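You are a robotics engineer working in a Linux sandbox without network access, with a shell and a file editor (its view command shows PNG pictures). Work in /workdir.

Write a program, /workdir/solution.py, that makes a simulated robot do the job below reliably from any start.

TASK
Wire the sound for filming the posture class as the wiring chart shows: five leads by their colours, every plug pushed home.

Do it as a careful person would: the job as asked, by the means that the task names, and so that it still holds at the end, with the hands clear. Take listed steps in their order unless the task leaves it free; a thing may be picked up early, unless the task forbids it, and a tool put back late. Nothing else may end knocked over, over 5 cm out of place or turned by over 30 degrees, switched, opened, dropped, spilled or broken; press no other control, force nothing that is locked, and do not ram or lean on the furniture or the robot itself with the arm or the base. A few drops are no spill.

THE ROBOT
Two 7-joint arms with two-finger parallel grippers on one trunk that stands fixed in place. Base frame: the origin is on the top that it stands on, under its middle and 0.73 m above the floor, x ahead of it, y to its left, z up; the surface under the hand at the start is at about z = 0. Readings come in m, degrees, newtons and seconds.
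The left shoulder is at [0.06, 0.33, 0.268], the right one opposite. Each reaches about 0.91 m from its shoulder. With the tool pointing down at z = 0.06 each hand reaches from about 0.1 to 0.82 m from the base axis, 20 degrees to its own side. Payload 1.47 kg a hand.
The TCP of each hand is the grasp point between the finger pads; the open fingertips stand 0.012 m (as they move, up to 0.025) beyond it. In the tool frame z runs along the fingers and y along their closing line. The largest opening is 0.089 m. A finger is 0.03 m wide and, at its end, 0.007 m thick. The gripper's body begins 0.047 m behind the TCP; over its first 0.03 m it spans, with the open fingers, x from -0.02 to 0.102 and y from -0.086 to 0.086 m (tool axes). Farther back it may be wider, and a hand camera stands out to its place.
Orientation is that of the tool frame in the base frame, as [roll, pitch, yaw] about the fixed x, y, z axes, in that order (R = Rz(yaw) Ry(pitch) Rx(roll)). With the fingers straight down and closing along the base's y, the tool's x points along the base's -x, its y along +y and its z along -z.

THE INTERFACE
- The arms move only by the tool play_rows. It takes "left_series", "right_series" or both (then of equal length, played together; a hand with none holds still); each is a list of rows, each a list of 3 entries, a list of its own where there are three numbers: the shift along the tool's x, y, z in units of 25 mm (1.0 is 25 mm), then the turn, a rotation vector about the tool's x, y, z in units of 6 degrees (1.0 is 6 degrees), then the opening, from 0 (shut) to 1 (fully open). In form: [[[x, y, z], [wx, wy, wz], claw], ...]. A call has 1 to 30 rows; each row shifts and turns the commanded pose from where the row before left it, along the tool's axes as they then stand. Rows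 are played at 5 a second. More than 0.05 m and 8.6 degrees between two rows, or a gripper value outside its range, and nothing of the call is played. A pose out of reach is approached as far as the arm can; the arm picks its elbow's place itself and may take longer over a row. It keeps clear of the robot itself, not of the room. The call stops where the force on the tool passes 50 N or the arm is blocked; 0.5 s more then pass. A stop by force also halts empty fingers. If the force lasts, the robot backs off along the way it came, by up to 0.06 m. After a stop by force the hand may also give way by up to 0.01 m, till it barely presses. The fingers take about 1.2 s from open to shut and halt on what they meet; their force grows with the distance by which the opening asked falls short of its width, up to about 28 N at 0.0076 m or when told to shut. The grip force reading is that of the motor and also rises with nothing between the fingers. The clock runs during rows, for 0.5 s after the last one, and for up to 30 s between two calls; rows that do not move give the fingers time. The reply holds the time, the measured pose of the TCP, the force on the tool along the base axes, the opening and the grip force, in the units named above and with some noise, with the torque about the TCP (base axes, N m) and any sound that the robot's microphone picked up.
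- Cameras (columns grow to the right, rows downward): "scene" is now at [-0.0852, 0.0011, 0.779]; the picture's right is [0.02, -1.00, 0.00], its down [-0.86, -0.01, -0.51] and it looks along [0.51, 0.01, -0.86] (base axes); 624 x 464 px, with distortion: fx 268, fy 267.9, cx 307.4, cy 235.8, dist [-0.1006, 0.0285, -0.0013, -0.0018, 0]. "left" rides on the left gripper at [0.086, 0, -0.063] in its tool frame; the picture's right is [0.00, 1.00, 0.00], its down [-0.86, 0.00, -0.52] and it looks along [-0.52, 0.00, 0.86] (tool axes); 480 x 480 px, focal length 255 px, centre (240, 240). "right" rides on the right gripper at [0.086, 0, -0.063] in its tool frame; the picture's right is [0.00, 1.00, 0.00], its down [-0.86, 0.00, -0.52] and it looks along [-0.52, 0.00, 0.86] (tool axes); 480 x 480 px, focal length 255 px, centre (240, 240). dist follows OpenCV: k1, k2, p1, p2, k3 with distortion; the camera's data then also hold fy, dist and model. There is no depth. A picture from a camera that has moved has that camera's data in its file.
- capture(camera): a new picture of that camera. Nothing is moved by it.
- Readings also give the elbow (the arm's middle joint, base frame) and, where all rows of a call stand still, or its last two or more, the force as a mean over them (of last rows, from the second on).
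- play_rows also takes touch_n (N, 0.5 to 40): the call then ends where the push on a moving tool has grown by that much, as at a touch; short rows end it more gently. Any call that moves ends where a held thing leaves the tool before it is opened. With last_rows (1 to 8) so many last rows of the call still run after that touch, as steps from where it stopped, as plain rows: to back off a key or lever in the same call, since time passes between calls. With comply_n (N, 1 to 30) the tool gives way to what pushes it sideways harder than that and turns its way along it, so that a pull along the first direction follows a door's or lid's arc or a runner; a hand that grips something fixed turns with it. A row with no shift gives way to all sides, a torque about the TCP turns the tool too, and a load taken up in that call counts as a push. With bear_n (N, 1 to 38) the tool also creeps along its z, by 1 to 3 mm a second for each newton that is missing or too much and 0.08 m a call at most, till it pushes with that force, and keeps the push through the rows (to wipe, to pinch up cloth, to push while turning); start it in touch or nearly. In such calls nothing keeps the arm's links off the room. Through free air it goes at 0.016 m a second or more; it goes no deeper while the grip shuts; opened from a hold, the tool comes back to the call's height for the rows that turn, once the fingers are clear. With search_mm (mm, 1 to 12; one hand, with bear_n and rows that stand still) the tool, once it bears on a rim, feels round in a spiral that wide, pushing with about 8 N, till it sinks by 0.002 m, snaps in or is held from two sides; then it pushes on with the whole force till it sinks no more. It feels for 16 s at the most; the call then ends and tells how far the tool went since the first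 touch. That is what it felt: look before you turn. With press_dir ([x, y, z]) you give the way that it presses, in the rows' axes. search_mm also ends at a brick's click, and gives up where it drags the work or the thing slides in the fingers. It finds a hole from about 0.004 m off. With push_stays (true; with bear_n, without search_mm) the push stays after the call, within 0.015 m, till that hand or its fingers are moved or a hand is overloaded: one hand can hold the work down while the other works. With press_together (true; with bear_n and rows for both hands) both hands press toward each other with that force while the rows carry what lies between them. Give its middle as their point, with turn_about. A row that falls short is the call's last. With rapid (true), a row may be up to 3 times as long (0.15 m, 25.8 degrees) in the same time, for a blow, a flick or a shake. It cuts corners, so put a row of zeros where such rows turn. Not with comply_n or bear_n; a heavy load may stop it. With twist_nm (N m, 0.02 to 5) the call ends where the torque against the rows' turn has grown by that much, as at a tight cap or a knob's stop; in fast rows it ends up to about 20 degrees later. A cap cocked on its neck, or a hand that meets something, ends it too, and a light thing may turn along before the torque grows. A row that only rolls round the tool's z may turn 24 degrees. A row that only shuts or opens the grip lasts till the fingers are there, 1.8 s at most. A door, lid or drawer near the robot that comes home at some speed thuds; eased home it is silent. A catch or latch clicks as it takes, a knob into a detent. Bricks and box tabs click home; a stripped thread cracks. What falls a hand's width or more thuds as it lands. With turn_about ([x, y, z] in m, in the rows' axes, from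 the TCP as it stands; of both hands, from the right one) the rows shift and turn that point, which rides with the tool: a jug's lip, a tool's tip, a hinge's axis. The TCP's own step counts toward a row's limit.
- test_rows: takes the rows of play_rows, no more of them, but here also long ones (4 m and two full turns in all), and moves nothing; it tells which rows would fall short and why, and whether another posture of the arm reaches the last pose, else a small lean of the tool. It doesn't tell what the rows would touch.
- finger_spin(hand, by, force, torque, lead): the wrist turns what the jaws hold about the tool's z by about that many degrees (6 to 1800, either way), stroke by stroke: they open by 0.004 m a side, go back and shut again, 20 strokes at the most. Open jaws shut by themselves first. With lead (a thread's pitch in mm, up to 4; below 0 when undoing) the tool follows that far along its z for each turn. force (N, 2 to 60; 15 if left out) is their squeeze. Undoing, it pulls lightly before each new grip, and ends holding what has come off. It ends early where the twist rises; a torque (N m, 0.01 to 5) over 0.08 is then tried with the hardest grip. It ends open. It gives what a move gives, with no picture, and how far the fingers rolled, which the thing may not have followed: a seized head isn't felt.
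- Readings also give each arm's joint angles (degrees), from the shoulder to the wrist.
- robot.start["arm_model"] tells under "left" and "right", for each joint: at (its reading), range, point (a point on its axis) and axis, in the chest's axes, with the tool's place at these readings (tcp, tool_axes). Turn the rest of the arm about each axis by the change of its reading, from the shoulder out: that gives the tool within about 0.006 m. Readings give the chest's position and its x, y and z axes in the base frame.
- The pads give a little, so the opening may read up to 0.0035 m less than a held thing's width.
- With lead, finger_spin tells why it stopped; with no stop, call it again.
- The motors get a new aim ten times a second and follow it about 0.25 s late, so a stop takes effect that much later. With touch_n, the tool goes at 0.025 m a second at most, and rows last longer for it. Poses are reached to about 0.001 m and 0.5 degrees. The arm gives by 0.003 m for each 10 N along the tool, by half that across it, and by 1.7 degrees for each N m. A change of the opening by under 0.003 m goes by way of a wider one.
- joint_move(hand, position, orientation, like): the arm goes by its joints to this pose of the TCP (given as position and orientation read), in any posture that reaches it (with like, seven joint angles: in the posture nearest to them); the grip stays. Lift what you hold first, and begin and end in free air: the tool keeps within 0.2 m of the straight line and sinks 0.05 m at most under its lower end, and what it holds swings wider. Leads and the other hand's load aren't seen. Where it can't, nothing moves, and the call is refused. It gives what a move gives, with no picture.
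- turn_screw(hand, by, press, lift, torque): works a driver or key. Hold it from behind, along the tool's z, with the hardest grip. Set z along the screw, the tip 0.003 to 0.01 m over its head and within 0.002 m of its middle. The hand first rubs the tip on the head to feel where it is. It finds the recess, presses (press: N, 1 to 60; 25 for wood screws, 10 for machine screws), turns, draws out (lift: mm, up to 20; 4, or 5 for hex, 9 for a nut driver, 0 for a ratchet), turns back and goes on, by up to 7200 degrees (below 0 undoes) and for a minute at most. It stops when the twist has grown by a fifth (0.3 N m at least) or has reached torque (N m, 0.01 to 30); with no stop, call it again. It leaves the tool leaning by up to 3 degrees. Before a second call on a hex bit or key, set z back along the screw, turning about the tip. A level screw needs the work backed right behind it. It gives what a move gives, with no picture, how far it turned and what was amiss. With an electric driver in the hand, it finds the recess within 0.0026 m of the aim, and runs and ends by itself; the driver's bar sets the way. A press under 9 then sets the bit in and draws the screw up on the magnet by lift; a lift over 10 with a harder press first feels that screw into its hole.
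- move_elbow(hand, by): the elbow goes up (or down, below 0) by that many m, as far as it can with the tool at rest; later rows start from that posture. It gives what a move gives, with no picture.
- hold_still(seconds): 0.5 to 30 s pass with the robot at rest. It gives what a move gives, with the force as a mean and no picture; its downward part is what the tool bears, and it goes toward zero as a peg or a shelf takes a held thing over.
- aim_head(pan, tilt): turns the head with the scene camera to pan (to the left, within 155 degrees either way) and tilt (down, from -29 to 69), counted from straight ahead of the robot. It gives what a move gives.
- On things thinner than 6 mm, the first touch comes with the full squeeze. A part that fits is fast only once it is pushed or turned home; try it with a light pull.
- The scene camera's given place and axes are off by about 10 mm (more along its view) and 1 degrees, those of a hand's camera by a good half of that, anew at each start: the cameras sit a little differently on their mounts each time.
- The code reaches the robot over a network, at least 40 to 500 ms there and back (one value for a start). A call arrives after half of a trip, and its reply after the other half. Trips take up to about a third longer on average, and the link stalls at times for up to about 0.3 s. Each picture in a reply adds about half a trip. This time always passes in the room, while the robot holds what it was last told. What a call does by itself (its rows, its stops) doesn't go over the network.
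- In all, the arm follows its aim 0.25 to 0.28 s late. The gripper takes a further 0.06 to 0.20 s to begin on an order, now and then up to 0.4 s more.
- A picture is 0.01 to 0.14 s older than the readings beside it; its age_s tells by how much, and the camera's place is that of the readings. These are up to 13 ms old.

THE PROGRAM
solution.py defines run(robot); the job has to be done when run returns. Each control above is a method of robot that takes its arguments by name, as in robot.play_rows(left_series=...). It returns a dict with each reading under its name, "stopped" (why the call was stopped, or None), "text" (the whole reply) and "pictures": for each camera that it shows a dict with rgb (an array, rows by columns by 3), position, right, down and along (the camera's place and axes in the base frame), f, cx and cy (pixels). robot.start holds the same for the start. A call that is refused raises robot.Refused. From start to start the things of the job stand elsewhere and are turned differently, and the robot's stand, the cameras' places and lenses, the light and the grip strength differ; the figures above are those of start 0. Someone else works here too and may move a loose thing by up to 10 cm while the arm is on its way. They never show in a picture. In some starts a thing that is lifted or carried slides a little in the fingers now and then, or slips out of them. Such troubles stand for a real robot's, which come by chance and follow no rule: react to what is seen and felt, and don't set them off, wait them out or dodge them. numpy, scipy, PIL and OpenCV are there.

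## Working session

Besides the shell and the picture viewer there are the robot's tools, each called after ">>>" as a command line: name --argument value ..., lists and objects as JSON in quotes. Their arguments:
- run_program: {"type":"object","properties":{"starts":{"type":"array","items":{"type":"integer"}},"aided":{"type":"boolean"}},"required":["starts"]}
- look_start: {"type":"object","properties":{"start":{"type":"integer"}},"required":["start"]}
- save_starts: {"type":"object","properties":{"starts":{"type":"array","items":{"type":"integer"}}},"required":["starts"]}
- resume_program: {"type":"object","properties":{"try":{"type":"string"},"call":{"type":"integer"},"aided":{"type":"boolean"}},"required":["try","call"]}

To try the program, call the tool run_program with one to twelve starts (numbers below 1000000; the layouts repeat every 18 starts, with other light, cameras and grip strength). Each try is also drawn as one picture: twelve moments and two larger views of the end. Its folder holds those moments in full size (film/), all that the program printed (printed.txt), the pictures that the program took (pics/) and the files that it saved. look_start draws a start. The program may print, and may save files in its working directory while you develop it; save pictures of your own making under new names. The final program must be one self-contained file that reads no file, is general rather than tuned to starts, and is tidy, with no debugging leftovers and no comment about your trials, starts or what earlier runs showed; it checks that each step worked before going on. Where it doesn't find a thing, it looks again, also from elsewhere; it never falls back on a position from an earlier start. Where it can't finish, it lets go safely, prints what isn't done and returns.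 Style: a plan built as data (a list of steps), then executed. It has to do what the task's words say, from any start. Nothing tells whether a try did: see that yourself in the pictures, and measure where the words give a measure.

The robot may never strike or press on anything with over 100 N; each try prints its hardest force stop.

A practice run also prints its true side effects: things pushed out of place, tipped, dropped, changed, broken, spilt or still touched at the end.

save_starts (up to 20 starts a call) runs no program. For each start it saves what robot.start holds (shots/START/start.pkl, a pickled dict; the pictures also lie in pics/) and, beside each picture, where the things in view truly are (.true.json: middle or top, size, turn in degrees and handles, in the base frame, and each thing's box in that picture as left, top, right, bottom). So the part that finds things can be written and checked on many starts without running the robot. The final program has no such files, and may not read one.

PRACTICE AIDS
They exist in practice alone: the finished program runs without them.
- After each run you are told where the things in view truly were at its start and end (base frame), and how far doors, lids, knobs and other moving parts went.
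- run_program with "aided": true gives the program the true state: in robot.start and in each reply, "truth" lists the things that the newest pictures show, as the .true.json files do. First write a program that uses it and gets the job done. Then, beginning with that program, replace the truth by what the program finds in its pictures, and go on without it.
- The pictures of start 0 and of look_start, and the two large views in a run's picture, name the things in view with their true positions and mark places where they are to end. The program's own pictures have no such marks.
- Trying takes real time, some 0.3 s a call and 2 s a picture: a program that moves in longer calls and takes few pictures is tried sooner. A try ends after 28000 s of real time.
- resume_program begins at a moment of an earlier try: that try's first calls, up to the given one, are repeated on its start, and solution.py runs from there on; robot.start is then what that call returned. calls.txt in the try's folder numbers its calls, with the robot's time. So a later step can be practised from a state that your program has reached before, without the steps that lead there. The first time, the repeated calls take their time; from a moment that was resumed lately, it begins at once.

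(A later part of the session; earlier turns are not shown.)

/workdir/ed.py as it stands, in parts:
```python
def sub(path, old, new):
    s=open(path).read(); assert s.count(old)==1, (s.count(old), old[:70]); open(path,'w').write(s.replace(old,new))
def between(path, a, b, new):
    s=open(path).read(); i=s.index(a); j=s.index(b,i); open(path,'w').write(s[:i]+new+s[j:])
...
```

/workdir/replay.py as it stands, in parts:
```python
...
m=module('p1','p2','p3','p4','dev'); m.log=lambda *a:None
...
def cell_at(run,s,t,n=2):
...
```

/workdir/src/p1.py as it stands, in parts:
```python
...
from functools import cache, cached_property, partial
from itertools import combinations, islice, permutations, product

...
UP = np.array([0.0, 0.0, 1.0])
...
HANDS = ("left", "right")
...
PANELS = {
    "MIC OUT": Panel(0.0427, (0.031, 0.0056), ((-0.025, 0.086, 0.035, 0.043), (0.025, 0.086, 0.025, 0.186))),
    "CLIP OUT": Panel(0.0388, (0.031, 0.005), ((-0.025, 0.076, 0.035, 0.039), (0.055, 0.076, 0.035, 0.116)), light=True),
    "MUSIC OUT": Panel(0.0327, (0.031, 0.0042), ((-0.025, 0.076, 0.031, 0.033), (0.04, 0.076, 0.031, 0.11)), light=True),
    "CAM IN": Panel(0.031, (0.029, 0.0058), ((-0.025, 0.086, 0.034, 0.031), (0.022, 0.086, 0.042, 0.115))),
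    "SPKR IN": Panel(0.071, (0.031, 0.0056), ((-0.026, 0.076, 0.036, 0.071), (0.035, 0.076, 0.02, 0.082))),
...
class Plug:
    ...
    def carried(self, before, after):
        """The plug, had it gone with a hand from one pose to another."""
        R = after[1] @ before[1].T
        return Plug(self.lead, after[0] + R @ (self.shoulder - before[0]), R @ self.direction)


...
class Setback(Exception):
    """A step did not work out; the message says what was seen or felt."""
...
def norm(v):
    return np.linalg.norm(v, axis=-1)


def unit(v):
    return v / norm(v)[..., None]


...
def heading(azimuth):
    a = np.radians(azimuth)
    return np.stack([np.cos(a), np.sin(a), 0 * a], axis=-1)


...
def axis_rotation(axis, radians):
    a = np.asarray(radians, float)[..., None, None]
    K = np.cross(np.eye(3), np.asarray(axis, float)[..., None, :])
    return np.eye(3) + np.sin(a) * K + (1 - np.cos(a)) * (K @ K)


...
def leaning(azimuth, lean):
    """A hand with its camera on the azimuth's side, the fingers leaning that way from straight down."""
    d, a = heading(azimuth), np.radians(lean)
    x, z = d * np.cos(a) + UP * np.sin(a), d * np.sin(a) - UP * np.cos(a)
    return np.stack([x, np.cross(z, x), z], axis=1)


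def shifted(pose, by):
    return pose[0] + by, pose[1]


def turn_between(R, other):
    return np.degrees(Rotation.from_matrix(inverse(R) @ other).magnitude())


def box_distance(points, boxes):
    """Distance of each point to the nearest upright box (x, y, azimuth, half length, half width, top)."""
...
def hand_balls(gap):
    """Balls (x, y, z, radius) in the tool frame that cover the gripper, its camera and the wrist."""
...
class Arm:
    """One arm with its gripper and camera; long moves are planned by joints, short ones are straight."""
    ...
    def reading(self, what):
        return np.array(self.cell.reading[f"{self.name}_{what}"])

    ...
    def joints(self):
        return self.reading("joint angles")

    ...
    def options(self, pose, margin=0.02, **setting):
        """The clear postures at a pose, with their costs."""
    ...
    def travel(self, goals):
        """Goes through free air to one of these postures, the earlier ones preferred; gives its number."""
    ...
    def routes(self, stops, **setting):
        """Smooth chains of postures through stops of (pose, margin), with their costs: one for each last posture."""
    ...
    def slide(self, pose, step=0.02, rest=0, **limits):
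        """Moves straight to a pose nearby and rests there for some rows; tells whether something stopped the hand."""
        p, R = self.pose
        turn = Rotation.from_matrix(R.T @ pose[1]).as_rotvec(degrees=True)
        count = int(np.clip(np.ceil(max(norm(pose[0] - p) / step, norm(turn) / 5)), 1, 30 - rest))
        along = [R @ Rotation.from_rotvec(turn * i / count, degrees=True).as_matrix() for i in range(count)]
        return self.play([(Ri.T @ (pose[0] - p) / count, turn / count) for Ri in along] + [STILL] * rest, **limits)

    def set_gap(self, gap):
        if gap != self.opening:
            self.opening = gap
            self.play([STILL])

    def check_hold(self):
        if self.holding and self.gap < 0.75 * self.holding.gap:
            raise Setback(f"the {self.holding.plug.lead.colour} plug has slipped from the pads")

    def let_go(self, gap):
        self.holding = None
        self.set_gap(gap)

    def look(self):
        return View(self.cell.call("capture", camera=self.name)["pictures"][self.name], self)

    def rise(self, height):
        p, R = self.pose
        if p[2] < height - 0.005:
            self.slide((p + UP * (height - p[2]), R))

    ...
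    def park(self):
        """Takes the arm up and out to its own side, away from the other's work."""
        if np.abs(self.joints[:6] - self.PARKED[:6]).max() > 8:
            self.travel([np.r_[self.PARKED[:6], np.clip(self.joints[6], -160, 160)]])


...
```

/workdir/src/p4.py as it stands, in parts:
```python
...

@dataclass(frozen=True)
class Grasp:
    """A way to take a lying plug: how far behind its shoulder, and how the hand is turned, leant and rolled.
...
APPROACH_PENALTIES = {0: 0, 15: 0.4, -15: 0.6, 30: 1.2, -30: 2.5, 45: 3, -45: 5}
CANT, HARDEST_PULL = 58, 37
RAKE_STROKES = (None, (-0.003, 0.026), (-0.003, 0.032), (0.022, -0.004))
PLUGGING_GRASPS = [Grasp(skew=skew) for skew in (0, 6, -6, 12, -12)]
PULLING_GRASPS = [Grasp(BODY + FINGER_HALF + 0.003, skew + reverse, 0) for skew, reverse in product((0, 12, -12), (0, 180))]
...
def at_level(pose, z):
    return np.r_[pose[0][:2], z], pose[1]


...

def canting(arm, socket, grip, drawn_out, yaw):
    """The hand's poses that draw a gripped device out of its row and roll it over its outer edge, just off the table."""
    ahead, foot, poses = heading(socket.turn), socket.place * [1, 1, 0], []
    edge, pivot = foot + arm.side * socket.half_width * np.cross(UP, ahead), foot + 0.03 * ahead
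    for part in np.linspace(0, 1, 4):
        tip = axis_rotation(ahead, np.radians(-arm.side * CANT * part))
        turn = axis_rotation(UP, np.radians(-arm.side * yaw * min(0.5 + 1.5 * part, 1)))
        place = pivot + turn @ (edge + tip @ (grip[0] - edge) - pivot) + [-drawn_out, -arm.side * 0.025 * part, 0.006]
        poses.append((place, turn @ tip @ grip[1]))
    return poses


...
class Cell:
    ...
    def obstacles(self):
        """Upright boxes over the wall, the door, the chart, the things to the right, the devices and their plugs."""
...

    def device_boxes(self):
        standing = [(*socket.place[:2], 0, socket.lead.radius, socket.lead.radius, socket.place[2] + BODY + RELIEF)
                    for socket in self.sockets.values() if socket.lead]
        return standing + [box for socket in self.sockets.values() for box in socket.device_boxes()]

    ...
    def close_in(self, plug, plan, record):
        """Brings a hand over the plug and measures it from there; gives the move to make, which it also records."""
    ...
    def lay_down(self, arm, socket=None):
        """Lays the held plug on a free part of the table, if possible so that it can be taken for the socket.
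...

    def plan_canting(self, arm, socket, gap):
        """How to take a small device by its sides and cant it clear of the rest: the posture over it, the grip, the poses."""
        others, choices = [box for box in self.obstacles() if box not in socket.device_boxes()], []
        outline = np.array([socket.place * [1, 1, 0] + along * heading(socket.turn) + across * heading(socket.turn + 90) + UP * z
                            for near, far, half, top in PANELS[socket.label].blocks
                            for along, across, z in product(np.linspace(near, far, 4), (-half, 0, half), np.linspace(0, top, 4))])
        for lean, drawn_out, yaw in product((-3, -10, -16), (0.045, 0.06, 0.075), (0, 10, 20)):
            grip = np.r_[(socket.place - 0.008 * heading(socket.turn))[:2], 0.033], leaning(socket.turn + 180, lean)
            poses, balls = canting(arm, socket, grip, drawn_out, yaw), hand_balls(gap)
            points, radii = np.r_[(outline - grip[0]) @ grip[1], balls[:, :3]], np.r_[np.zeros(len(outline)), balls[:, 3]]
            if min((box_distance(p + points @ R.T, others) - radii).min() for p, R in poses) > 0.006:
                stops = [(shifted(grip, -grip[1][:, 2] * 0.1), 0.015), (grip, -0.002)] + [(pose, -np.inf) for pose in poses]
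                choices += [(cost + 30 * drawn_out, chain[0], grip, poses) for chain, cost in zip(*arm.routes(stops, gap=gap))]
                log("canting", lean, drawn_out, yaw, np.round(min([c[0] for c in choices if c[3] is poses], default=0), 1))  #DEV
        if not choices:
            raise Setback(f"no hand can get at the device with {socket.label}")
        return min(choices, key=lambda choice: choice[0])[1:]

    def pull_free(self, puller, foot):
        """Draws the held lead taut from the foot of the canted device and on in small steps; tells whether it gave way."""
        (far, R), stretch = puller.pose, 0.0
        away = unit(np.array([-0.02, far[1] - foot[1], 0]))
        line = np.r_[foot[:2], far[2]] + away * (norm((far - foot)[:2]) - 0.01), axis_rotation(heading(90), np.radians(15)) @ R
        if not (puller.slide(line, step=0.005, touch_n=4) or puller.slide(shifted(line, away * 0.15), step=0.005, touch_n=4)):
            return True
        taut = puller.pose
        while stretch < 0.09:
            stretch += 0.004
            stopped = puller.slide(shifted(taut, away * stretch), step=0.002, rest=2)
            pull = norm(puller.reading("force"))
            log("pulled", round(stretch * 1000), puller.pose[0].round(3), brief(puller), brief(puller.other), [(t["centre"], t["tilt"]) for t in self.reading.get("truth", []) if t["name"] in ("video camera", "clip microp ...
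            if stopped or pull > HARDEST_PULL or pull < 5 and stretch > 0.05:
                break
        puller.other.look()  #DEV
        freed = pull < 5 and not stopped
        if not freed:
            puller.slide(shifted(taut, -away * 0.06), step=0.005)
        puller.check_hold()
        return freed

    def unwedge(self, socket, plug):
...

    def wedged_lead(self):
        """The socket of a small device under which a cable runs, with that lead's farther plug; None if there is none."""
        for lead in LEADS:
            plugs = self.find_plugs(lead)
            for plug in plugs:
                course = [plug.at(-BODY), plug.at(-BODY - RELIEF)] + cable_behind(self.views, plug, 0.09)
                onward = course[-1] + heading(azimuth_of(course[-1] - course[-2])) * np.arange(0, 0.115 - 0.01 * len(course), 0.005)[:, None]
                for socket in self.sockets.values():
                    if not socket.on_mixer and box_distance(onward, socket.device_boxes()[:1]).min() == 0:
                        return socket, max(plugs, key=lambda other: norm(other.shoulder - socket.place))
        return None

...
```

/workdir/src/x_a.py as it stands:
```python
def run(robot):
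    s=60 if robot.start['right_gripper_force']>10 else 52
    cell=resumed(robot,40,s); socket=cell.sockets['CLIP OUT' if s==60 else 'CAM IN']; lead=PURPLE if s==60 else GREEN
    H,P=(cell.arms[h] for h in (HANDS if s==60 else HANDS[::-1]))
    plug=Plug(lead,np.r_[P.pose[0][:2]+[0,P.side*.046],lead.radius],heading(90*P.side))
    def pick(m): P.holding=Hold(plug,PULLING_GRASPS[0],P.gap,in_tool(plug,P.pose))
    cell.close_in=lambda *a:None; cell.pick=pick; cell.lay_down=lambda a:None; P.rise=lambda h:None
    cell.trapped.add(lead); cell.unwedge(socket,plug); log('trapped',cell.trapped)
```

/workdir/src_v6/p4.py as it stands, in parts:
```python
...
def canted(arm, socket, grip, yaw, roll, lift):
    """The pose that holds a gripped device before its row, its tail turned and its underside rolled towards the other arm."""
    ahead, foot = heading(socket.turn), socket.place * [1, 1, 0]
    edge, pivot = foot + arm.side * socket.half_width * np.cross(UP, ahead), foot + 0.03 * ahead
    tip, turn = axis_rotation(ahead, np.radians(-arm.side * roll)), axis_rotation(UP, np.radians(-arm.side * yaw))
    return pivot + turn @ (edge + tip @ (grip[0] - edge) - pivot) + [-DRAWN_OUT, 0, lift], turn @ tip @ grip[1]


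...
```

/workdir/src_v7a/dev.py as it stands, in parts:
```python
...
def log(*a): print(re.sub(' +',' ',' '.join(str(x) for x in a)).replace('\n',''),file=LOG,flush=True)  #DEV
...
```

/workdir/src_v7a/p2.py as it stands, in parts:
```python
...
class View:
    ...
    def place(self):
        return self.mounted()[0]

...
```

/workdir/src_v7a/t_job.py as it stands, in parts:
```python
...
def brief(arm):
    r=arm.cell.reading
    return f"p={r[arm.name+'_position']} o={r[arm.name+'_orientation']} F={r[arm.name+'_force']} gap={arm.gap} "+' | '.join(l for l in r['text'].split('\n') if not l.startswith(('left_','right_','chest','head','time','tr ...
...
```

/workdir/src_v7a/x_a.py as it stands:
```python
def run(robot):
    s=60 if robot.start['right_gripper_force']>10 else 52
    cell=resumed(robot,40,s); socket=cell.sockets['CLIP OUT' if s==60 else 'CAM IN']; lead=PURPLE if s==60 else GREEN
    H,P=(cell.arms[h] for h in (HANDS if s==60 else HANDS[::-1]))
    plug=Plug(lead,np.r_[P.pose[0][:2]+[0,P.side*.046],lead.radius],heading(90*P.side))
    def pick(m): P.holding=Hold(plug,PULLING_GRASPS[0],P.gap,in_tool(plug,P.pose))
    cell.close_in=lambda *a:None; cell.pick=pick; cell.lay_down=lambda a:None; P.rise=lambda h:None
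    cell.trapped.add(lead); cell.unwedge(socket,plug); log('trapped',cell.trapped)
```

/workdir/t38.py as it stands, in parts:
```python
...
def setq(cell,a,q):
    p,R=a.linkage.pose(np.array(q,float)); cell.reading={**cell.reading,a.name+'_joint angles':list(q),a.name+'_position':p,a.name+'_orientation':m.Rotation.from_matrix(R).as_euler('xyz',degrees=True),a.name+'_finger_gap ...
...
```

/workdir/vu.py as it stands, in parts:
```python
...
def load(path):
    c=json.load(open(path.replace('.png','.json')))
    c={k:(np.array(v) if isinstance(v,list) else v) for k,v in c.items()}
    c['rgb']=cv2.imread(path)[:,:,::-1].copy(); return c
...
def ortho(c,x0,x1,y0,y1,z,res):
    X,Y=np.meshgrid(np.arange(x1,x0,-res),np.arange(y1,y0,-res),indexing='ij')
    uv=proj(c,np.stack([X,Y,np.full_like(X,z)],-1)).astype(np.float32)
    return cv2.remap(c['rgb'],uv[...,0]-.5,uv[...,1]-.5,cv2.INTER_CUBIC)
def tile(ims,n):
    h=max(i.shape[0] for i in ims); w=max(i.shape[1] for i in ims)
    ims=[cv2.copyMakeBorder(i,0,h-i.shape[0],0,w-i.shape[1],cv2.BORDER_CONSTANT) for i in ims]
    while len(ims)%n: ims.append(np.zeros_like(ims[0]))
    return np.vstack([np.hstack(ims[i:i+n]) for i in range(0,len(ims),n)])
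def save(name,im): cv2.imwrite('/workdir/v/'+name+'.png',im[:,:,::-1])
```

```bash
cd /workdir && grep -v "^canting" runs/048_start60/log.txt | cut -c1-220 | tail -60
```

```text
at device [0.5 1.4 0.4] F=[-0.1, -0.4, 0.8] gap=0.0728 
MOVED clip microphone receiver t 162.5 total [-44. -2. 7.] -11.0
canted [ 1. -2. 2.] 1.0 [-29. -26. 68. 166. 50. 30. 162.] F=[1.6, -6.1, -4.2] gap=0.0704 
MOVED clip microphone receiver t 164.1 total [-38. 14. 13.] -21.0
canted [-1. 2. 0.] 0.0 [-29. -17. 46. 164. 54. 40. 130.] F=[-0.1, -0.1, -4.2] gap=0.0704 
MOVED clip microphone receiver t 165.5 total [-28. 25. 14.] -20.0
canted [ 1. -0. -0.] 0.0 [-36. -3. 35. 157. 52. 52. 117.] F=[1.0, -1.0, -3.7] gap=0.0704 
MOVED clip microphone receiver t 166.9 total [-22. 37. 7.] -21.0
canted [-0. 1. -1.] 0.0 [-42. 15. 28. 148. 46. 64. 110.] F=[-0.5, -0.1, -4.1] gap=0.0704 
pulled 4 [ 0.299 -0.164 0.041] F=[-0.3, 4.7, -0.6] gap=0.007 F=[0.7, -5.6, -3.9] gap=0.0704 [([0.369, 0.236, 0.064], 58), ([0.396, -0.235, 0.058], 0)]
pulled 8 [ 0.301 -0.167 0.042] F=[0.7, 8.2, 0.4] gap=0.007 F=[-0.2, -8.0, -4.7] gap=0.0704 [([0.368, 0.234, 0.064], 58), ([0.396, -0.235, 0.058], 0)]
pulled 12 [ 0.3 -0.171 0.043] F=[-0.1, 12.5, 0.1] gap=0.007 F=[-0.6, -12.2, -5.4] gap=0.0704 [([0.367, 0.232, 0.064], 58), ([0.396, -0.235, 0.058], 0)]
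MOVED clip microphone receiver t 177.2 total [-26. 28. 5.] -21.0
pulled 16 [ 0.299 -0.174 0.042] F=[1.0, 16.4, 1.7] gap=0.007 F=[-0.3, -14.6, -5.6] gap=0.0704 [([0.366, 0.23, 0.063], 58), ([0.396, -0.235, 0.058], 0)]
pulled 20 [ 0.3 -0.179 0.042] F=[1.3, 21.5, 1.3] gap=0.007 F=[-0.9, -21.3, -6.4] gap=0.0704 [([0.365, 0.228, 0.063], 58), ([0.396, -0.235, 0.058], 0)]
pulled 24 [ 0.299 -0.183 0.042] F=[1.3, 24.7, 2.2] gap=0.007 F=[-1.9, -22.8, -6.9] gap=0.0704 [([0.364, 0.226, 0.063], 57), ([0.396, -0.235, 0.058], 0)]
pulled 28 [ 0.298 -0.188 0.042] F=[1.1, 27.4, 2.2] gap=0.007 F=[-1.4, -26.9, -6.4] gap=0.0704 [([0.364, 0.225, 0.063], 57), ([0.396, -0.235, 0.058], 0)]
pulled 32 [ 0.299 -0.192 0.041] F=[1.2, 29.4, 2.3] gap=0.0076 F=[-1.4, -29.3, -6.0] gap=0.0704 [([0.364, 0.223, 0.063], 57), ([0.396, -0.235, 0.058], 0)]
MOVED clip microphone receiver t 185.5 total [-29. 20. 4.] -19.0
pulled 36 [ 0.298 -0.195 0.042] F=[1.2, 34.6, 3.0] gap=0.0076 F=[-1.2, -33.4, -6.0] gap=0.0704 [([0.363, 0.222, 0.062], 57), ([0.396, -0.235, 0.058], 0)]
pulled 40 [ 0.297 -0.199 0.042] F=[1.9, 38.0, 3.2] gap=0.0076 F=[-1.2, -37.8, -6.8] gap=0.0704 [([0.362, 0.22, 0.062], 57), ([0.396, -0.235, 0.058], 0)]
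MOVED clip microphone receiver t 191.9 total [-23. 35. 7.] -20.0
MOVED clip microphone receiver t 194.5 total [-29. 25. 19.] -20.0
MOVED clip microphone receiver t 195.9 total [-37. 12. 19.] -20.0
MOVED clip microphone receiver t 197.6 total [-45. 0. 10.] -10.0
MOVED clip microphone receiver t 200.6 total [ 2. 0. 11.] 0.0
MOVED clip microphone receiver t 202.9 total [1. 0. 1.] 0.0
put back [1. 0. 2.] F=[-4.9, 0.4, 12.0] gap=0.0704 
trapped {Lead(colour='purple', hue=267, saturation=0.35, length=0.54, radius=0.0075, pin=0.03, pin_radius=0.0032)}
```

```bash
cd /workdir && ls runs/041_start60 runs/041_start60/pics runs/048_start60/pics; cut -c1-230 runs/041_start60/printed.txt | head -60
```

```text
runs/041_start60:
calls.txt
film
film.png
log.txt
pics
printed.txt
solution.py

runs/041_start60/pics:
127_left.json
127_left.png
149_left.json
149_left.png
152_left.json
152_left.png

runs/048_start60/pics:
141_left.json
141_left.png
151_left.json
151_left.png
[41, 42, 24, 41, 32, 29, 23, 30]
[7.7 7.8]
[[  88.  -47.  -63.  153.  -50.   61. -118.]
 [  98.  -42.  -81.  155.  -62.   50. -112.]
 [  85.  -49.  -67.  169.  -62.   53. -106.]
 [ 118.  -33.  -74.  158.  -54.   43. -100.]
 [ 100.  -53.  -82.  165.  -61.   38. -124.]
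 [  88.  -72.  -97.  167.  -60.   40. -145.]
 [  77.  -87. -111.  163.  -55.   48. -163.]
 [  78.  -91. -117.  160.  -62.   49. -163.]]
gripped F=[-0.5, 1.8, -0.3] gap=0.007   F=[0.2, 1.0, -0.2] gap=0.07   [('purple plug', [0.386, 0.309, 0.008], 153.0, 91), ('purple plug', [0.275, -0.215, 0.022], -7.0, 90), ('clip microphone receiver', [0.392, 0.202, 0.058], -90.0
rolled F=[-0.2, 0.9, 0.0] gap=0.007   F=[-0.5, 0.0, -4.8] gap=0.07   [('purple plug', [0.298, 0.189, 0.008], -51.0, 82), ('purple plug', [0.275, -0.225, 0.023], -7.0, 90), ('clip microphone receiver', [0.312, 0.139, 0.086], -109.0
down F=[-0.6, 0.4, -0.1] gap=0.007  the force on t F=[0.0, 0.2, -4.2] gap=0.07  the force on t [('purple plug', [0.298, 0.191, 0.008], -17.0, 90), ('purple plug', [0.275, -0.225, 0.023], -7.0, 90), ('clip microphone receiver', [0.
[-0.  0. 14.]
taut F=[-1.0, 2.5, 0.4] gap=0.007  the force on t F=[0.8, -2.5, -4.0] gap=0.07  the force on t [('purple plug', [0.3, 0.189, 0.008], -18.0, 90), ('purple plug', [0.276, -0.302, 0.023], -7.0, 90), ('clip microphone receiver', [0.31
[ 0.2797 -0.2614  0.0407] [ 21.9 -24.1  -6.4 176.9  -6.4  27.2 -64.1]
5 F=[-0.6, 6.3, 1.1] gap=0.007   F=[0.2, -5.5, -5.1] gap=0.07   [('purple plug', [0.299, 0.189, 0.008], -18.0, 90), ('purple plug', [0.276, -0.306, 0.023], -8.0, 90), ('clip microphone receiver', [0.311, 0.138, 0.071], -109.0, 58)
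     [-0. -1. -0.] [0.2  0.07 0.11]
10 F=[-1.9, 13.0, 1.8] gap=0.007   F=[0.6, -12.3, -6.0] gap=0.07   [('purple plug', [0.298, 0.186, 0.008], -18.0, 90), ('purple plug', [0.277, -0.311, 0.023], -9.0, 90), ('clip microphone receiver', [0.31, 0.136, 0.071], -109.0, 5
     [-1. -4.  0.] [0.31 0.07 0.23]
15 F=[-2.2, 19.7, 2.6] gap=0.007   F=[2.0, -19.0, -5.6] gap=0.07   [('purple plug', [0.297, 0.184, 0.008], -19.0, 90), ('purple plug', [0.277, -0.315, 0.023], -8.0, 90), ('clip microphone receiver', [0.308, 0.133, 0.071], -109.0, 
     [-3. -6.  0.] [0.37 0.06 0.4 ]
20 F=[-1.8, 26.2, 3.4] gap=0.007   F=[2.7, -26.1, -8.4] gap=0.07   [('purple plug', [0.296, 0.18, 0.008], -18.0, 90), ('purple plug', [0.275, -0.321, 0.023], -14.0, 89), ('clip microphone receiver', [0.307, 0.13, 0.072], -109.0, 5
     [-4. -9.  1.] [ 0.42 -0.01  0.6 ]
25 F=[-0.2, -0.2, 0.0] gap=0.0078   F=[0.3, 0.8, -5.1] gap=0.07   [('purple plug', [0.297, 0.18, 0.008], -15.0, 90), ('purple plug', [0.275, -0.334, 0.02], -20.0, 87), ('clip microphone receiver', [0.311, 0.14, 0.071], -110.0, 58)
     [0. 1. 0.] [0.12 0.11 0.03]
30 F=[0.6, -0.6, -0.7] gap=0.0078   F=[-0.3, 0.6, -3.9] gap=0.07   [('purple plug', [0.297, 0.18, 0.008], -15.0, 90), ('purple plug', [0.276, -0.33, 0.021], -22.0, 87), ('clip microphone receiver', [0.311, 0.14, 0.071], -110.0, 58
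     [0. 1. 0.] [ 0.14  0.12 -0.01]
35 F=[1.1, 1.0, -1.1] gap=0.0078   F=[-0.6, 0.8, -3.9] gap=0.07   [('purple plug', [0.296, 0.177, 0.008], -13.0, 90), ('purple plug', [0.277, -0.337, 0.021], -26.0, 86), ('clip microphone receiver', [0.311, 0.14, 0.071], -110.0, 5
     [0. 1. 0.] [0.04 0.11 0.  ]
40 F=[0.3, -0.5, 0.0] gap=0.0072   F=[-0.3, -1.0, -3.8] gap=0.07   [('purple plug', [0.295, 0.174, 0.008], -12.0, 90), ('purple plug', [0.276, -0.342, 0.021], -24.0, 87), ('clip microphone receiver', [0.311, 0.14, 0.071], -110.0, 
     [0. 1. 0.] [ 0.14  0.09 -0.04]
45 F=[-1.1, 1.6, 0.5] gap=0.0072   F=[0.2, -0.5, -3.4] gap=0.07   [('purple plug', [0.295, 0.171, 0.007], -12.0, 90), ('purple plug', [0.276, -0.346, 0.021], -26.0, 86), ('clip microphone receiver', [0.311, 0.14, 0.071], -110.0, 5
     [0. 1. 0.] [ 0.11  0.08 -0.01]
50 F=[-0.9, 0.0, -0.5] gap=0.0072   F=[-0.3, -0.1, -4.2] gap=0.07   [('purple plug', [0.294, 0.165, 0.007], -11.0, 90), ('purple plug', [0.276, -0.352, 0.021], -22.0, 87), ('clip microphone receiver', [0.311, 0.14, 0.071], -110.0,
     [0. 1. 0.] [0.12 0.13 0.03]
55 F=[-0.5, 0.3, 0.5] gap=0.0072   F=[0.8, -0.2, -3.9] gap=0.07   [('purple plug', [0.292, 0.16, 0.007], -11.0, 90), ('purple plug', [0.276, -0.356, 0.022], -24.0, 87), ('clip microphone receiver', [0.311, 0.14, 0.071], -110.0, 58
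     [0. 1. 0.] [0.12 0.07 0.02]
60 F=[0.2, 0.1, -0.7] gap=0.0072   F=[0.1, -0.6, -4.3] gap=0.07   [('purple plug', [0.291, 0.156, 0.007], -10.0, 90), ('purple plug', [0.277, -0.362, 0.021], -26.0, 86), ('clip microphone receiver', [0.311, 0.14, 0.071], -110.0, 5
     [0. 1. 0.] [ 0.11  0.11 -0.05]
65 F=[0.1, -0.2, -0.5] gap=0.0072   F=[1.1, 0.0, -3.9] gap=0.07   [('purple plug', [0.289, 0.147, 0.007], -10.0, 90), ('purple plug', [0.276, -0.367, 0.02], -22.0, 87), ('clip microphone receiver', [0.311, 0.14, 0.071], -110.0, 57
     [0. 1. 0.] [ 0.1   0.07 -0.01]
70 F=[0.5, -0.9, -0.8] gap=0.0072   F=[0.9, -0.2, -5.0] gap=0.07   [('purple plug', [0.289, 0.147, 0.007], -10.0, 90), ('purple plug', [0.277, -0.372, 0.022], -24.0, 87), ('clip microphone receiver', [0.311, 0.14, 0.071], -110.0, 
     [0. 1. 0.] [ 0.12  0.09 -0.02]
75 F=[0.3, 0.3, 0.3] gap=0.0072   F=[-0.1, -0.1, -3.6] gap=0.07   [('purple plug', [0.289, 0.147, 0.007], -10.0, 90), ('purple plug', [0.276, -0.377, 0.021], -24.0, 87), ('clip microphone receiver', [0.311, 0.14, 0.071], -110.0, 5
     [0. 1. 0.] [0.13 0.12 0.  ]
80 F=[-0.5, 0.8, -1.0] gap=0.0072   F=[0.0, -0.8, -3.5] gap=0.07   [('purple plug', [0.289, 0.147, 0.007], -10.0, 90), ('purple plug', [0.275, -0.382, 0.021], -23.0, 87), ('clip microphone receiver', [0.311, 0.14, 0.071], -110.0, 
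     [0. 1. 0.] [0.07 0.1  0.01]
85 F=[0.7, 1.0, -0.5] gap=0.0072   F=[0.7, -0.8, -3.7] gap=0.07   [('purple plug', [0.289, 0.147, 0.007], -9.0, 90), ('purple plug', [0.277, -0.386, 0.021], -25.0, 87), ('clip microphone receiver', [0.311, 0.14, 0.071], -110.0, 57
     [0. 1. 0.] [0.1  0.13 0.02]
slack F=[-0.1, 0.3, 0.1] gap=0.0072   F=[0.7, 0.4, -4.1] gap=0.07   [('purple plug', [0.289, 0.147, 0.007], -9.0, 90), ('purple plug', [0.277, -0.346, 0.022], -25.0, 87), ('clip microphone receiver', [0.311, 0.14, 0.071], -110.0, 
```

```bash
cd /workdir && awk '/^def run\(robot\)/{n++} n>=2' runs/041_start60/solution.py | cut -c1-260; python3 - <<'E'
from PIL import Image
ims=[Image.open(f'/workdir/runs/{p}') for p in ('041_start60/pics/127_left.png','041_start60/pics/149_left.png','048_start60/pics/141_left.png')]
W=Image.new('RGB',(1440,480))
for i,im in enumerate(ims): W.paste(im,(480*i,0))
W.save('/workdir/v/a.png')
E
```

```text
def run(robot):
    global DRAWN_OUT
    s=60 if robot.start['right_gripper_force']>10 else 52
    cell=resumed(robot,40,s); socket=cell.sockets['CLIP OUT' if s==60 else 'CAM IN']; col='purple' if s==60 else 'green'
    H,P=(cell.arms[h] for h in (HANDS if s==60 else HANDS[::-1]))
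    def show(x): print(x,brief(P),brief(H),things(cell,col+' plug','receiver' if s==60 else 'video'))
    gap=2*socket.half_width+.008; obs=cell.obstacles(); own=socket.device_boxes(); rest=[b for b in obs if b not in own]; cell.obstacles=lambda:rest
    grip=np.r_[(socket.place-.006*heading(socket.turn))[:2],.033],leaning(socket.turn+180,-3)
    DRAWN_OUT=.1; by=np.array([0,-H.side*.12,0])
    def at(y,r,l,e=1): return shifted(canted(H,socket,grip,y,r,l),by*e)
    poses=[shifted(grip,UP*.1),shifted(grip,UP*.03),shifted(at(0,0,.03,0),[.02,0,0]),at(10,0,.03),at(20,20,.03),at(20,40,.03),at(20,58,.03),at(20,58,0)]
    print([len(H.options(p,-np.inf,gap=gap-.008,other_at=Arm.PARKED)[0]) for p in poses])
    ch,co=H.routes([(p,-np.inf) for p in poses],gap=gap-.008,other_at=Arm.PARKED); print(co.round(1)); ch=ch[co.argmin()]; print(ch.round())
    H.set_gap(gap); H.travel([ch[0]]); H.slide(grip,touch_n=5); H.set_gap(0.); show('gripped')
    H.slide(poses[1],step=.01)
    far,R=P.pose
    H.slide(poses[2],step=.01)
    P.slide((far+[0,-H.side*.06,0],R),touch_n=3)
    for q in ch[3:7]: H.swing(q)
    show('rolled'); H.slide(poses[7],step=.002,touch_n=5); show('down'); print(((H.pose[0]-poses[7][0])*1000).round()); H.look()
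    away=np.array([0,-H.side,0.]); P.slide(shifted(P.pose,away*.15),step=.005,touch_n=4); show('taut'); print(P.pose[0],P.joints)
    p0=P.pose; h0=H.pose[0]; last=0
    for d in np.arange(.005,.09,.005):
        P.slide(shifted(p0,away*d),step=.002,rest=2); f=norm(P.reading('force')); show(round(d*1000)); print('    ',((H.pose[0]-h0)*1000).round(),H.reading('torque'))
        if f>41 or cell.reading['stopped']: break
    H.look()
    P.slide(shifted(P.pose,-away*.04),step=.004); show('slack'); H.look()
```

View /workdir/v/a.png

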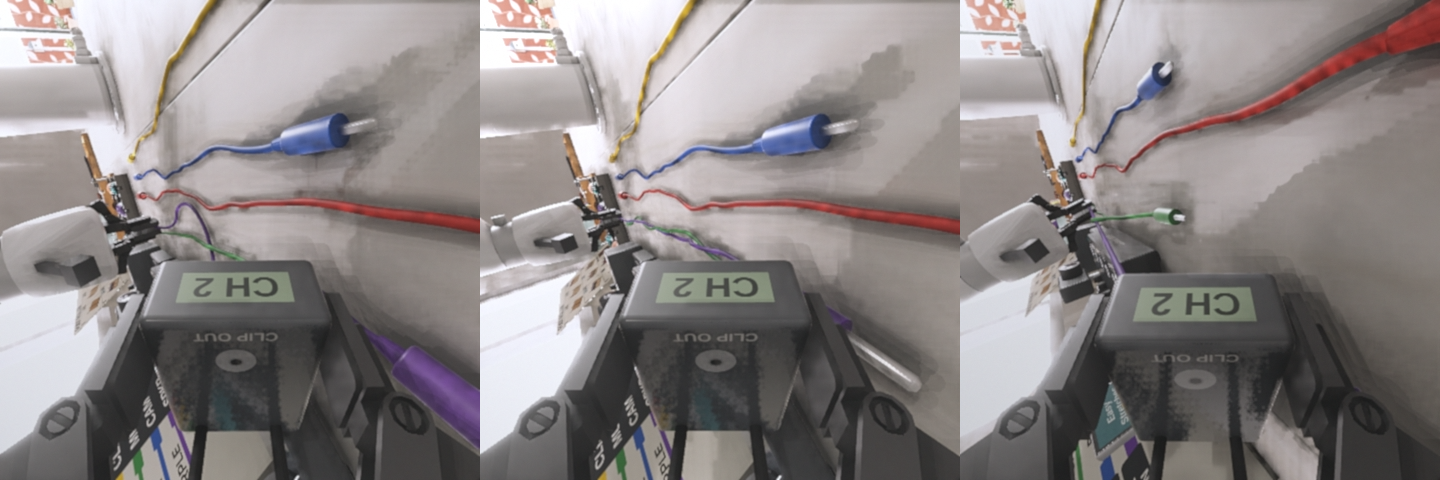

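```bash
cd /workdir && ls runs/033_*/pics runs/037_*/pics runs/038_*/pics runs/045_*/pics | grep -v json | tr '\n' ' '; cat vu.py | head -40
```

```text
runs/033_start34/pics: 101_left.png 103_left.png 108_left.png 110_left.png 118_left.png 120_left.png  runs/037_start34/pics: 111_right.png 117_right.png 123_right.png 129_right.png 135_right.png 136_right.png 138_right.png  runs/038_start34/pics: 139_right.png 153_left.png 159_left.png  runs/045_start52/pics: 118_right.png 134_right.png 148_right.png import numpy as np, cv2, json, pickle
def load(path):
    c=json.load(open(path.replace('.png','.json')))
    c={k:(np.array(v) if isinstance(v,list) else v) for k,v in c.items()}
    c['rgb']=cv2.imread(path)[:,:,::-1].copy(); return c
def proj(c,P):
    d=np.asarray(P,float)-c['position']; z=d@c['along']
    x=d@c['right']/z; y=d@c['down']/z
    if 'dist' in c:
        k1,k2,p1,p2,k3=c['dist']; r=x*x+y*y; f=1+k1*r+k2*r*r
        x,y=x*f+2*p1*x*y+p2*(r+2*x*x), y*f+p1*(r+2*y*y)+2*p2*x*y
    return np.stack([c['f']*x+c['cx'],c.get('fy',c['f'])*y+c['cy']],-1)
def ray(c,uv):
    d=c['along']+c['right']*(uv[0]-c['cx'])/c['f']+c['down']*(uv[1]-c['cy'])/c['f']; return d/np.linalg.norm(d)
def ortho(c,x0,x1,y0,y1,z,res):
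    X,Y=np.meshgrid(np.arange(x1,x0,-res),np.arange(y1,y0,-res),indexing='ij')
    uv=proj(c,np.stack([X,Y,np.full_like(X,z)],-1)).astype(np.float32)
    return cv2.remap(c['rgb'],uv[...,0]-.5,uv[...,1]-.5,cv2.INTER_CUBIC)
def tile(ims,n):
    h=max(i.shape[0] for i in ims); w=max(i.shape[1] for i in ims)
    ims=[cv2.copyMakeBorder(i,0,h-i.shape[0],0,w-i.shape[1],cv2.BORDER_CONSTANT) for i in ims]
    while len(ims)%n: ims.append(np.zeros_like(ims[0]))
    return np.vstack([np.hstack(ims[i:i+n]) for i in range(0,len(ims),n)])
def save(name,im): cv2.imwrite('/workdir/v/'+name+'.png',im[:,:,::-1])
```

```bash
cd /workdir && python3 - <<'E'
from vu import *
ims=[load(f'runs/{p}.png')['rgb'] for p in ('033_start34/pics/103_left','033_start34/pics/110_left','033_start34/pics/120_left','038_start34/pics/153_left','038_start34/pics/159_left')]
c=load('runs/047_start60/pics/118_left.png')
o=ortho(c,0.30,0.40,0.12,0.32,0.0025,0.0004)
for x in np.arange(.31,.40,.01): cv2.line(o,(0,int((.40-x)/.0004)),(12,int((.40-x)/.0004)),(255,0,0),1)
ims.append(o[:, :480])
save('a',tile(ims,3))
E
```

```text
(no output)
```

View /workdir/v/a.png

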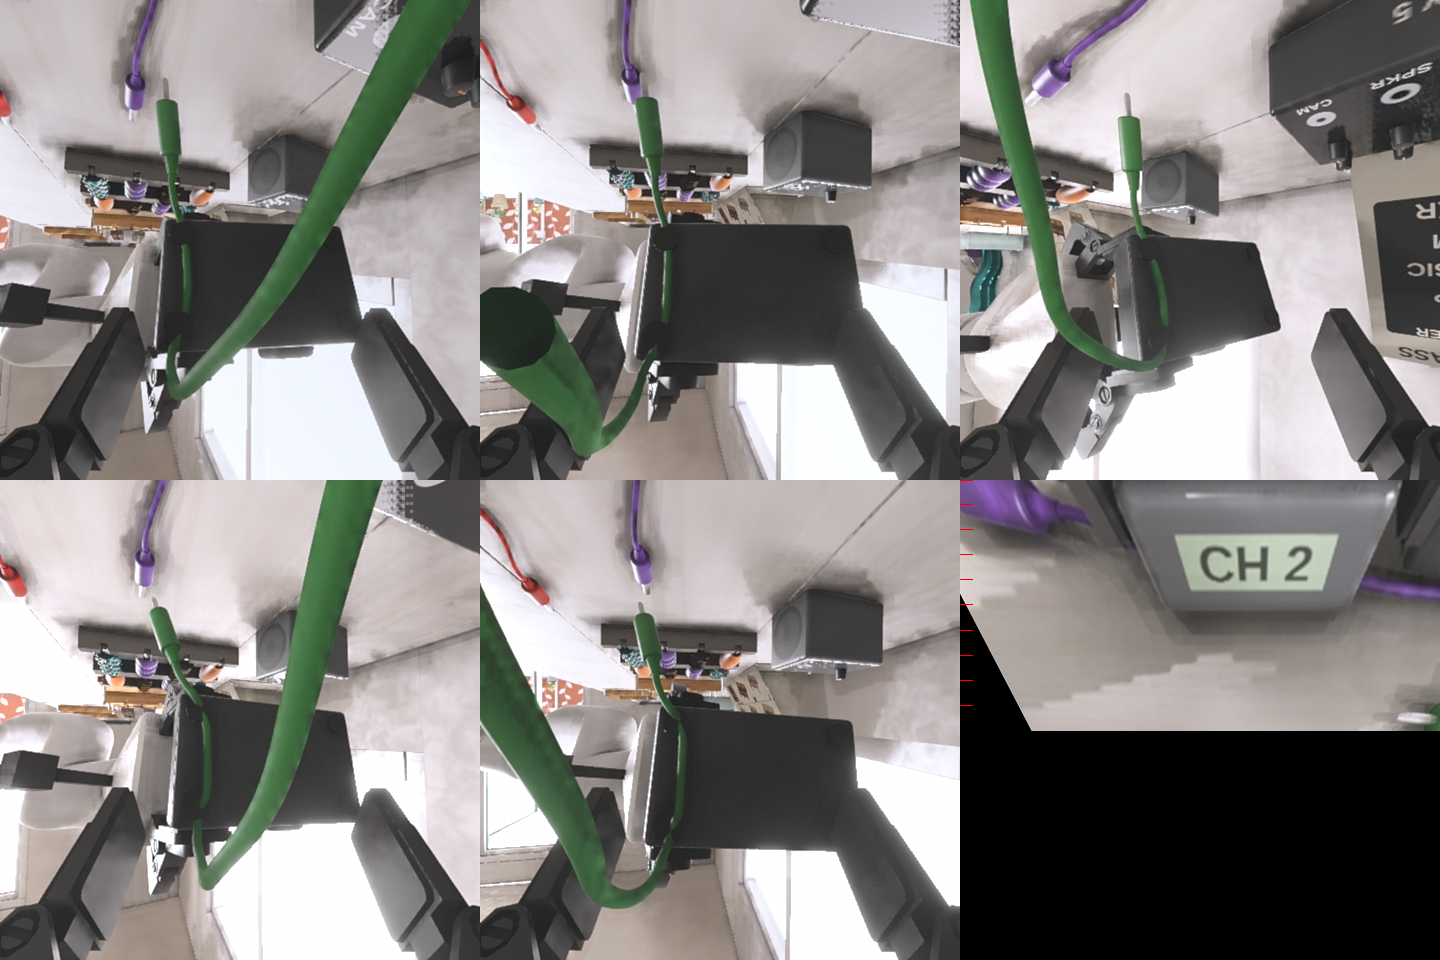

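```bash
cd /workdir && cat t38.py | head -20; cat > t52.py <<'E'
from t38 import *
m.log=lambda *a:None
s=6
t0=[float(l.split()[-1]) for l in open(f'runs/023_start{s}/log.txt') if l.startswith('==')][0]
cell=cell_at(23,s,t0); socket=cell.sockets['CLIP OUT']; H=cell.arms['left']; setq(cell,H.other,m.Arm.PARKED)
own=socket.device_boxes(); others=[b for b in cell.obstacles() if b not in own]; cell.obstacles=lambda:others
ahead=m.heading(socket.turn); left=np.cross(m.UP,ahead)
grip=np.r_[(socket.place-.008*ahead)[:2],.033],m.leaning(socket.turn+180,-3)
foot0=socket.place*[1,1,0]-.016*ahead-H.side*(socket.half_width-.01)*left
def pose(f,y,c):
    R=m.axis_rotation(m.UP,np.radians(-H.side*y))@m.axis_rotation(ahead,np.radians(-H.side*c)); return np.array(f)+R@(grip[0]-foot0),R@grip[1]
print(foot0)
for f in ((.30,.18,.09),(.27,.18,.09),(.27,.12,.09),(.24,.12,.09),(.27,.06,.09),(.24,.04,.09)):
    print(f)
    for c in (40,58,75):
        print('  ',c,[ (lambda q,k: round(float(k.min()),1) if len(k) else None)(*H.options(pose(f,y,c),0.003,gap=.07,other_at=m.Arm.PARKED)) for y in (-20,0,20,35,50,65)])
E
python3 t52.py
```

```text
from replay import *
def setq(cell,a,q):
    p,R=a.linkage.pose(np.array(q,float)); cell.reading={**cell.reading,a.name+'_joint angles':list(q),a.name+'_position':p,a.name+'_orientation':m.Rotation.from_matrix(R).as_euler('xyz',degrees=True),a.name+'_finger_gap':.055}
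if __name__=='__main__':
  for s in (6,16):
    t0=[float(l.split()[-1]) for l in open(f'runs/023_start{s}/log.txt') if l.startswith('==')][0]
    cell=cell_at(23,s,t0); cell.look_further=lambda:None
    for a in cell.arms.values(): setq(cell,a,m.Arm.PARKED)
    socket,plug=cell.wedged_lead(); print(s,socket.label,socket.place.round(3),socket.turn,plug.lead.colour,plug.shoulder.round(3),m.azimuth_of(plug.direction))
    print({k:x.place.round(3).tolist() for k,x in cell.sockets.items() if not x.on_mixer or k in('CAM','CLIP')})
    puller=cell.arms[m.HANDS[int(plug.shoulder[1]<socket.place[1])]]; holder=puller.other
    mv=cell.plan_shifting(m.PULLING_GRASPS,[puller],[],plug,cell.views,None); print(puller.name,mv.grasp,mv.cost,mv.posture.round())
    pass
    for _,f in m.SLANTS[:2]:
        for st in (-.03,.05,.13):
            p=foot+m.unit(np.array([m.DRAWN_OUT-f,puller.side*span,0]))*(span+st); q=puller.linkage.postures((p,R))
            if len(q): q0=q[m.norm(q-q0).argmin()]; print(' ',p.round(2),q0.round(),np.round(puller.clearance(q0,gap=.007),3))
            else: print(' ',p.round(2),'none')
    gap=2*socket.half_width+.008; obs=cell.obstacles(); own=socket.device_boxes(); rest=[b for b in obs if b not in own]
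    for lean in (-3,-6,-10,-15,-20):
[0.3496 0.1772 0.    ]
(0.3, 0.18, 0.09)
   40 [None, 4.1, 1.6, 1.0, 0.6, 0.3]
   58 [None, 3.1, 1.2, 0.6, 0.4, None]
   75 [6.2, 2.1, 0.9, 0.6, 0.4, None]
(0.27, 0.18, 0.09)
   40 [None, 11.0, 2.4, 1.3, 0.7, 0.5]
   58 [None, 4.7, 3.5, 0.9, 0.5, None]
   75 [None, 3.3, 1.2, 0.7, 0.4, None]
(0.27, 0.12, 0.09)
   40 [None, None, 2.5, 1.3, 1.5, 0.4]
   58 [None, 5.5, 3.1, 1.1, 0.6, None]
   75 [None, 4.0, 1.4, 0.8, None, None]
(0.24, 0.12, 0.09)
   40 [None, None, 3.8, 1.9, 1.1, 0.6]
   58 [None, None, 2.9, 1.4, 0.7, None]
   75 [None, 5.4, 1.9, 1.0, 0.6, None]
(0.27, 0.06, 0.09)
   40 [10.7, 6.4, 2.5, 1.4, 0.8, 0.5]
   58 [None, 5.3, 4.1, 1.2, None, None]
   75 [None, 4.8, 1.5, 1.0, None, None]
(0.24, 0.04, 0.09)
   40 [None, 9.8, 3.1, 1.7, 1.5, 0.6]
   58 [None, 7.4, 4.0, 1.7, 0.8, None]
   75 [None, 5.7, 1.9, 1.1, None, None]
```

```bash
cd /workdir && cp -r src src_v7b && cat > e3.py <<'E'
from ed import *
sub(p1,"from itertools import combinations, islice","from itertools import combinations, cycle, islice")
sub(p4,"CANT, HARDEST_PULL = 58, 37\n","ROCKING = ((40, 70), (15, 70), (15, 45), (40, 45))\nPULLS = np.linspace(14, 38, 13)\n")
between(p4,'def canting(arm','@dataclass\nclass Move','''def canted(arm, socket, grip, shift, yaw, cant):
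    """The hand's pose with a gripped device shifted, and turned and canted about its inner front foot to show its underside."""
    turn = axis_rotation(UP, np.radians(-arm.side * yaw)) @ axis_rotation(heading(socket.turn), np.radians(-arm.side * cant))
    foot = socket.front_foot(-arm.side)
    return foot + shift + turn @ (grip[0] - foot), turn @ grip[1]


''')
sub(p1,'''    def device_boxes(self):
''','''    def front_foot(self, side):
        return self.place * [1, 1, 0] - 0.016 * heading(self.turn) + side * (self.half_width - 0.01) * heading(self.turn + 90)

    def device_boxes(self):
''')
between(p4,'    def plan_canting(self','    def wedged_lead(self','''    def plan_canting(self, arm, socket, gap):
        """How to take a small device by its sides and rock it clear of the rest.

        Gives the posture over it, the grip, the poses on the way out, the poses to rock through, and the place of its foot.
        """
        others, choices = [box for box in self.obstacles() if box not in socket.device_boxes()], []
        outline = np.array([socket.place * [1, 1, 0] + along * heading(socket.turn) + across * heading(socket.turn + 90) + UP * z
                            for near, far, half, top in PANELS[socket.label].blocks
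                            for along, across, z in product(np.linspace(near, far, 4), (-half, 0, half), np.linspace(0, top, 4))])
        for lean, drawn_out in product((-3, -10, -16), (0.06, 0.075, 0.09)):
            grip = np.r_[(socket.place - 0.008 * heading(socket.turn))[:2], 0.033], leaning(socket.turn + 180, lean)
            pose, balls = partial(canted, arm, socket, grip), hand_balls(gap)
            way = [pose([-0.01, 0, 0.018], 0, 0), pose([-drawn_out, 0, 0.018], 15, 0), pose([-drawn_out, 0, 0.055], 25, 30)]
            rocking = [pose([-drawn_out, 0, 0.085], yaw, cant) for yaw, cant in ROCKING]
            points, radii = np.r_[(outline - grip[0]) @ grip[1], balls[:, :3]], np.r_[np.zeros(len(outline)), balls[:, 3]]
            if min((box_distance(p + points @ R.T, others) - radii).min() for p, R in way[1:] + rocking) > 0.006:
                stops = [(shifted(grip, -grip[1][:, 2] * 0.1), 0.015), (grip, -0.002)] + [(stop, -np.inf) for stop in way + rocking[::-1]]
                choices += [(cost + 30 * drawn_out, chain[0], grip, way + rocking[-1:], rocking, socket.front_foot(-arm.side) - [drawn_out, 0, 0])
                            for chain, cost in zip(*arm.routes(stops, gap=gap, other_at=Arm.PARKED))]
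                log("canting", lean, drawn_out, np.round(min([c[0] for c in choices if c[4] is rocking], default=0), 1))  #DEV
        if not choices:
            raise Setback(f"no hand can get at the device with {socket.label}")
        return min(choices, key=lambda choice: choice[0])[1:]

    def pull_free(self, puller, foot, rocking):
        """Draws the held lead taut from the foot, and has the device rocked under a growing pull; tells whether it gave way."""
        holder, away, stretch = puller.other, unit((puller.pose[0] - foot) * [1, 1, 0]), 0.0
        if not puller.slide((puller.pose[0] + away * 0.15, axis_rotation(heading(90), np.radians(15)) @ puller.pose[1]), step=0.005, touch_n=4):
            return True
        taut, last = puller.pose, rocking[-1]
        try:
            for wanted, pose in zip(PULLS, cycle(rocking)):
                while (pull := norm(puller.reading("force"))) < wanted - 2:
                    if stretch > 0.09 or pull < 5 and stretch > 0.05:
                        return pull < 5
                    stretch += min(0.001 * (wanted - pull), 0.007)
                    if puller.slide(shifted(taut, away * stretch), step=0.002, rest=2):
                        return False
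                    puller.check_hold()
                    log("pulled", round(stretch * 1000), puller.pose[0].round(3), brief(puller), brief(holder), [(t["centre"], t["tilt"], t["yaw"]) for t in self.reading.get("truth", []) if t["name"] in ("video camera", "clip microphone receiver")][:1])  #DEV
                if holder.slide(shifted(pose, holder.pose[0] - last[0]), step=0.003, rest=2):
                    return False
                log("rocked", wanted, holder.joints.round(), brief(puller), brief(holder), [(t["centre"], t["tilt"], t["yaw"]) for t in self.reading.get("truth", []) if t["name"] in ("video camera", "clip microphone receiver")][:1])  #DEV
                last = pose
            return False
        finally:
            holder.look()  #DEV
            puller.slide(shifted(taut, -away * 0.04), step=0.005)

    def unwedge(self, socket, plug):
        """Frees a cable that is wedged at a small device's foot: one hand rocks the device, the other pulls the far plug."""
        puller = self.arms[HANDS[int(plug.shoulder[1] < socket.place[1])]]
        holder, gap = puller.other, 2 * socket.half_width + 0.008
        self.pick(self.close_in(plug, partial(self.plan_shifting, PULLING_GRASPS, [puller], []), []))
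        start = puller.pose
        puller.rise(start[0][2] + 0.015)
        puller.slide(shifted(puller.pose, heading(90) * holder.side * 0.03), touch_n=3)
        posture, grip, poses, rocking, foot = self.plan_canting(holder, socket, gap)
        holder.set_gap(gap)
        holder.travel([posture])
        way = []
        try:
            if not holder.slide(shifted(grip, UP * 0.013), touch_n=5):
                holder.set_gap(gap - 0.005)
                holder.slide(grip, step=0.003, touch_n=8)
            log("at device", ((holder.pose[0] - grip[0]) * 1000).round(1), brief(holder))  #DEV
            if norm(holder.pose[0] - grip[0]) > 0.005:
                raise Setback(f"the hand met something at the device with {socket.label}")
            holder.set_gap(0.0)
            if holder.gap < gap - 0.018:
                raise Setback(f"the fingers missed the device with {socket.label}")
            for pose in poses:
                if holder.slide(pose, step=0.004, touch_n=15):
                    raise Setback(f"the device with {socket.label} met something")
                way.append(pose)
                log("canted", ((holder.pose[0] - pose[0]) * 1000).round(), turn_between(holder.pose[1], pose[1]).round(), holder.joints.round(), brief(holder))  #DEV
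            if self.pull_free(puller, foot, rocking):
                self.trapped.discard(plug.lead)
        finally:
            self.put_back(holder, grip, way, gap - 0.003)
        puller.holding.plug = puller.holding.plug.carried(at_level(start, 0), (puller.pose[0] * [1, 1, 0], start[1]))
        self.lay_down(puller)

    def put_back(self, arm, grip, way, gap):
        """Takes a gripped device back along its way, high enough to leave the cable behind, and lets go of it in its place."""
        if arm.opening == 0:
            for pose in way[::-1] + [shifted(grip, UP * 0.01)]:
                arm.slide(pose, step=0.004, touch_n=15)
            arm.slide(shifted(grip, -UP * 0.002), step=0.002, touch_n=20)
            log("put back", ((arm.pose[0] - grip[0]) * 1000).round(), brief(arm)); arm.look()  #DEV
            arm.let_go(gap)
        arm.slide(shifted(arm.pose, -grip[1][:, 2] * 0.1))
        arm.rise(0.2)
        arm.park()

''')
E
python3 e3.py && python3 build.py && python3 - <<'E'
from t38 import *
m.log=print
for s in (6,16):
    t0=[float(l.split()[-1]) for l in open(f'runs/023_start{s}/log.txt') if l.startswith('==')][0]
    cell=cell_at(23,s,t0); socket=cell.sockets['CLIP OUT' if s==6 else 'CAM IN']; H=cell.arms['left' if s==6 else 'right']
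    setq(cell,H.other,m.Arm.PARKED)
    try: r=cell.plan_canting(H,socket,2*socket.half_width+.008); print(r[0].round(),r[-1])
    except Exception as e: print(e)
E
python3 build.py src/res.py src/x_a.py
```

```text
1984 lines
no hand can get at the device with CLIP OUT
no hand can get at the device with CAM IN
2015 lines
```

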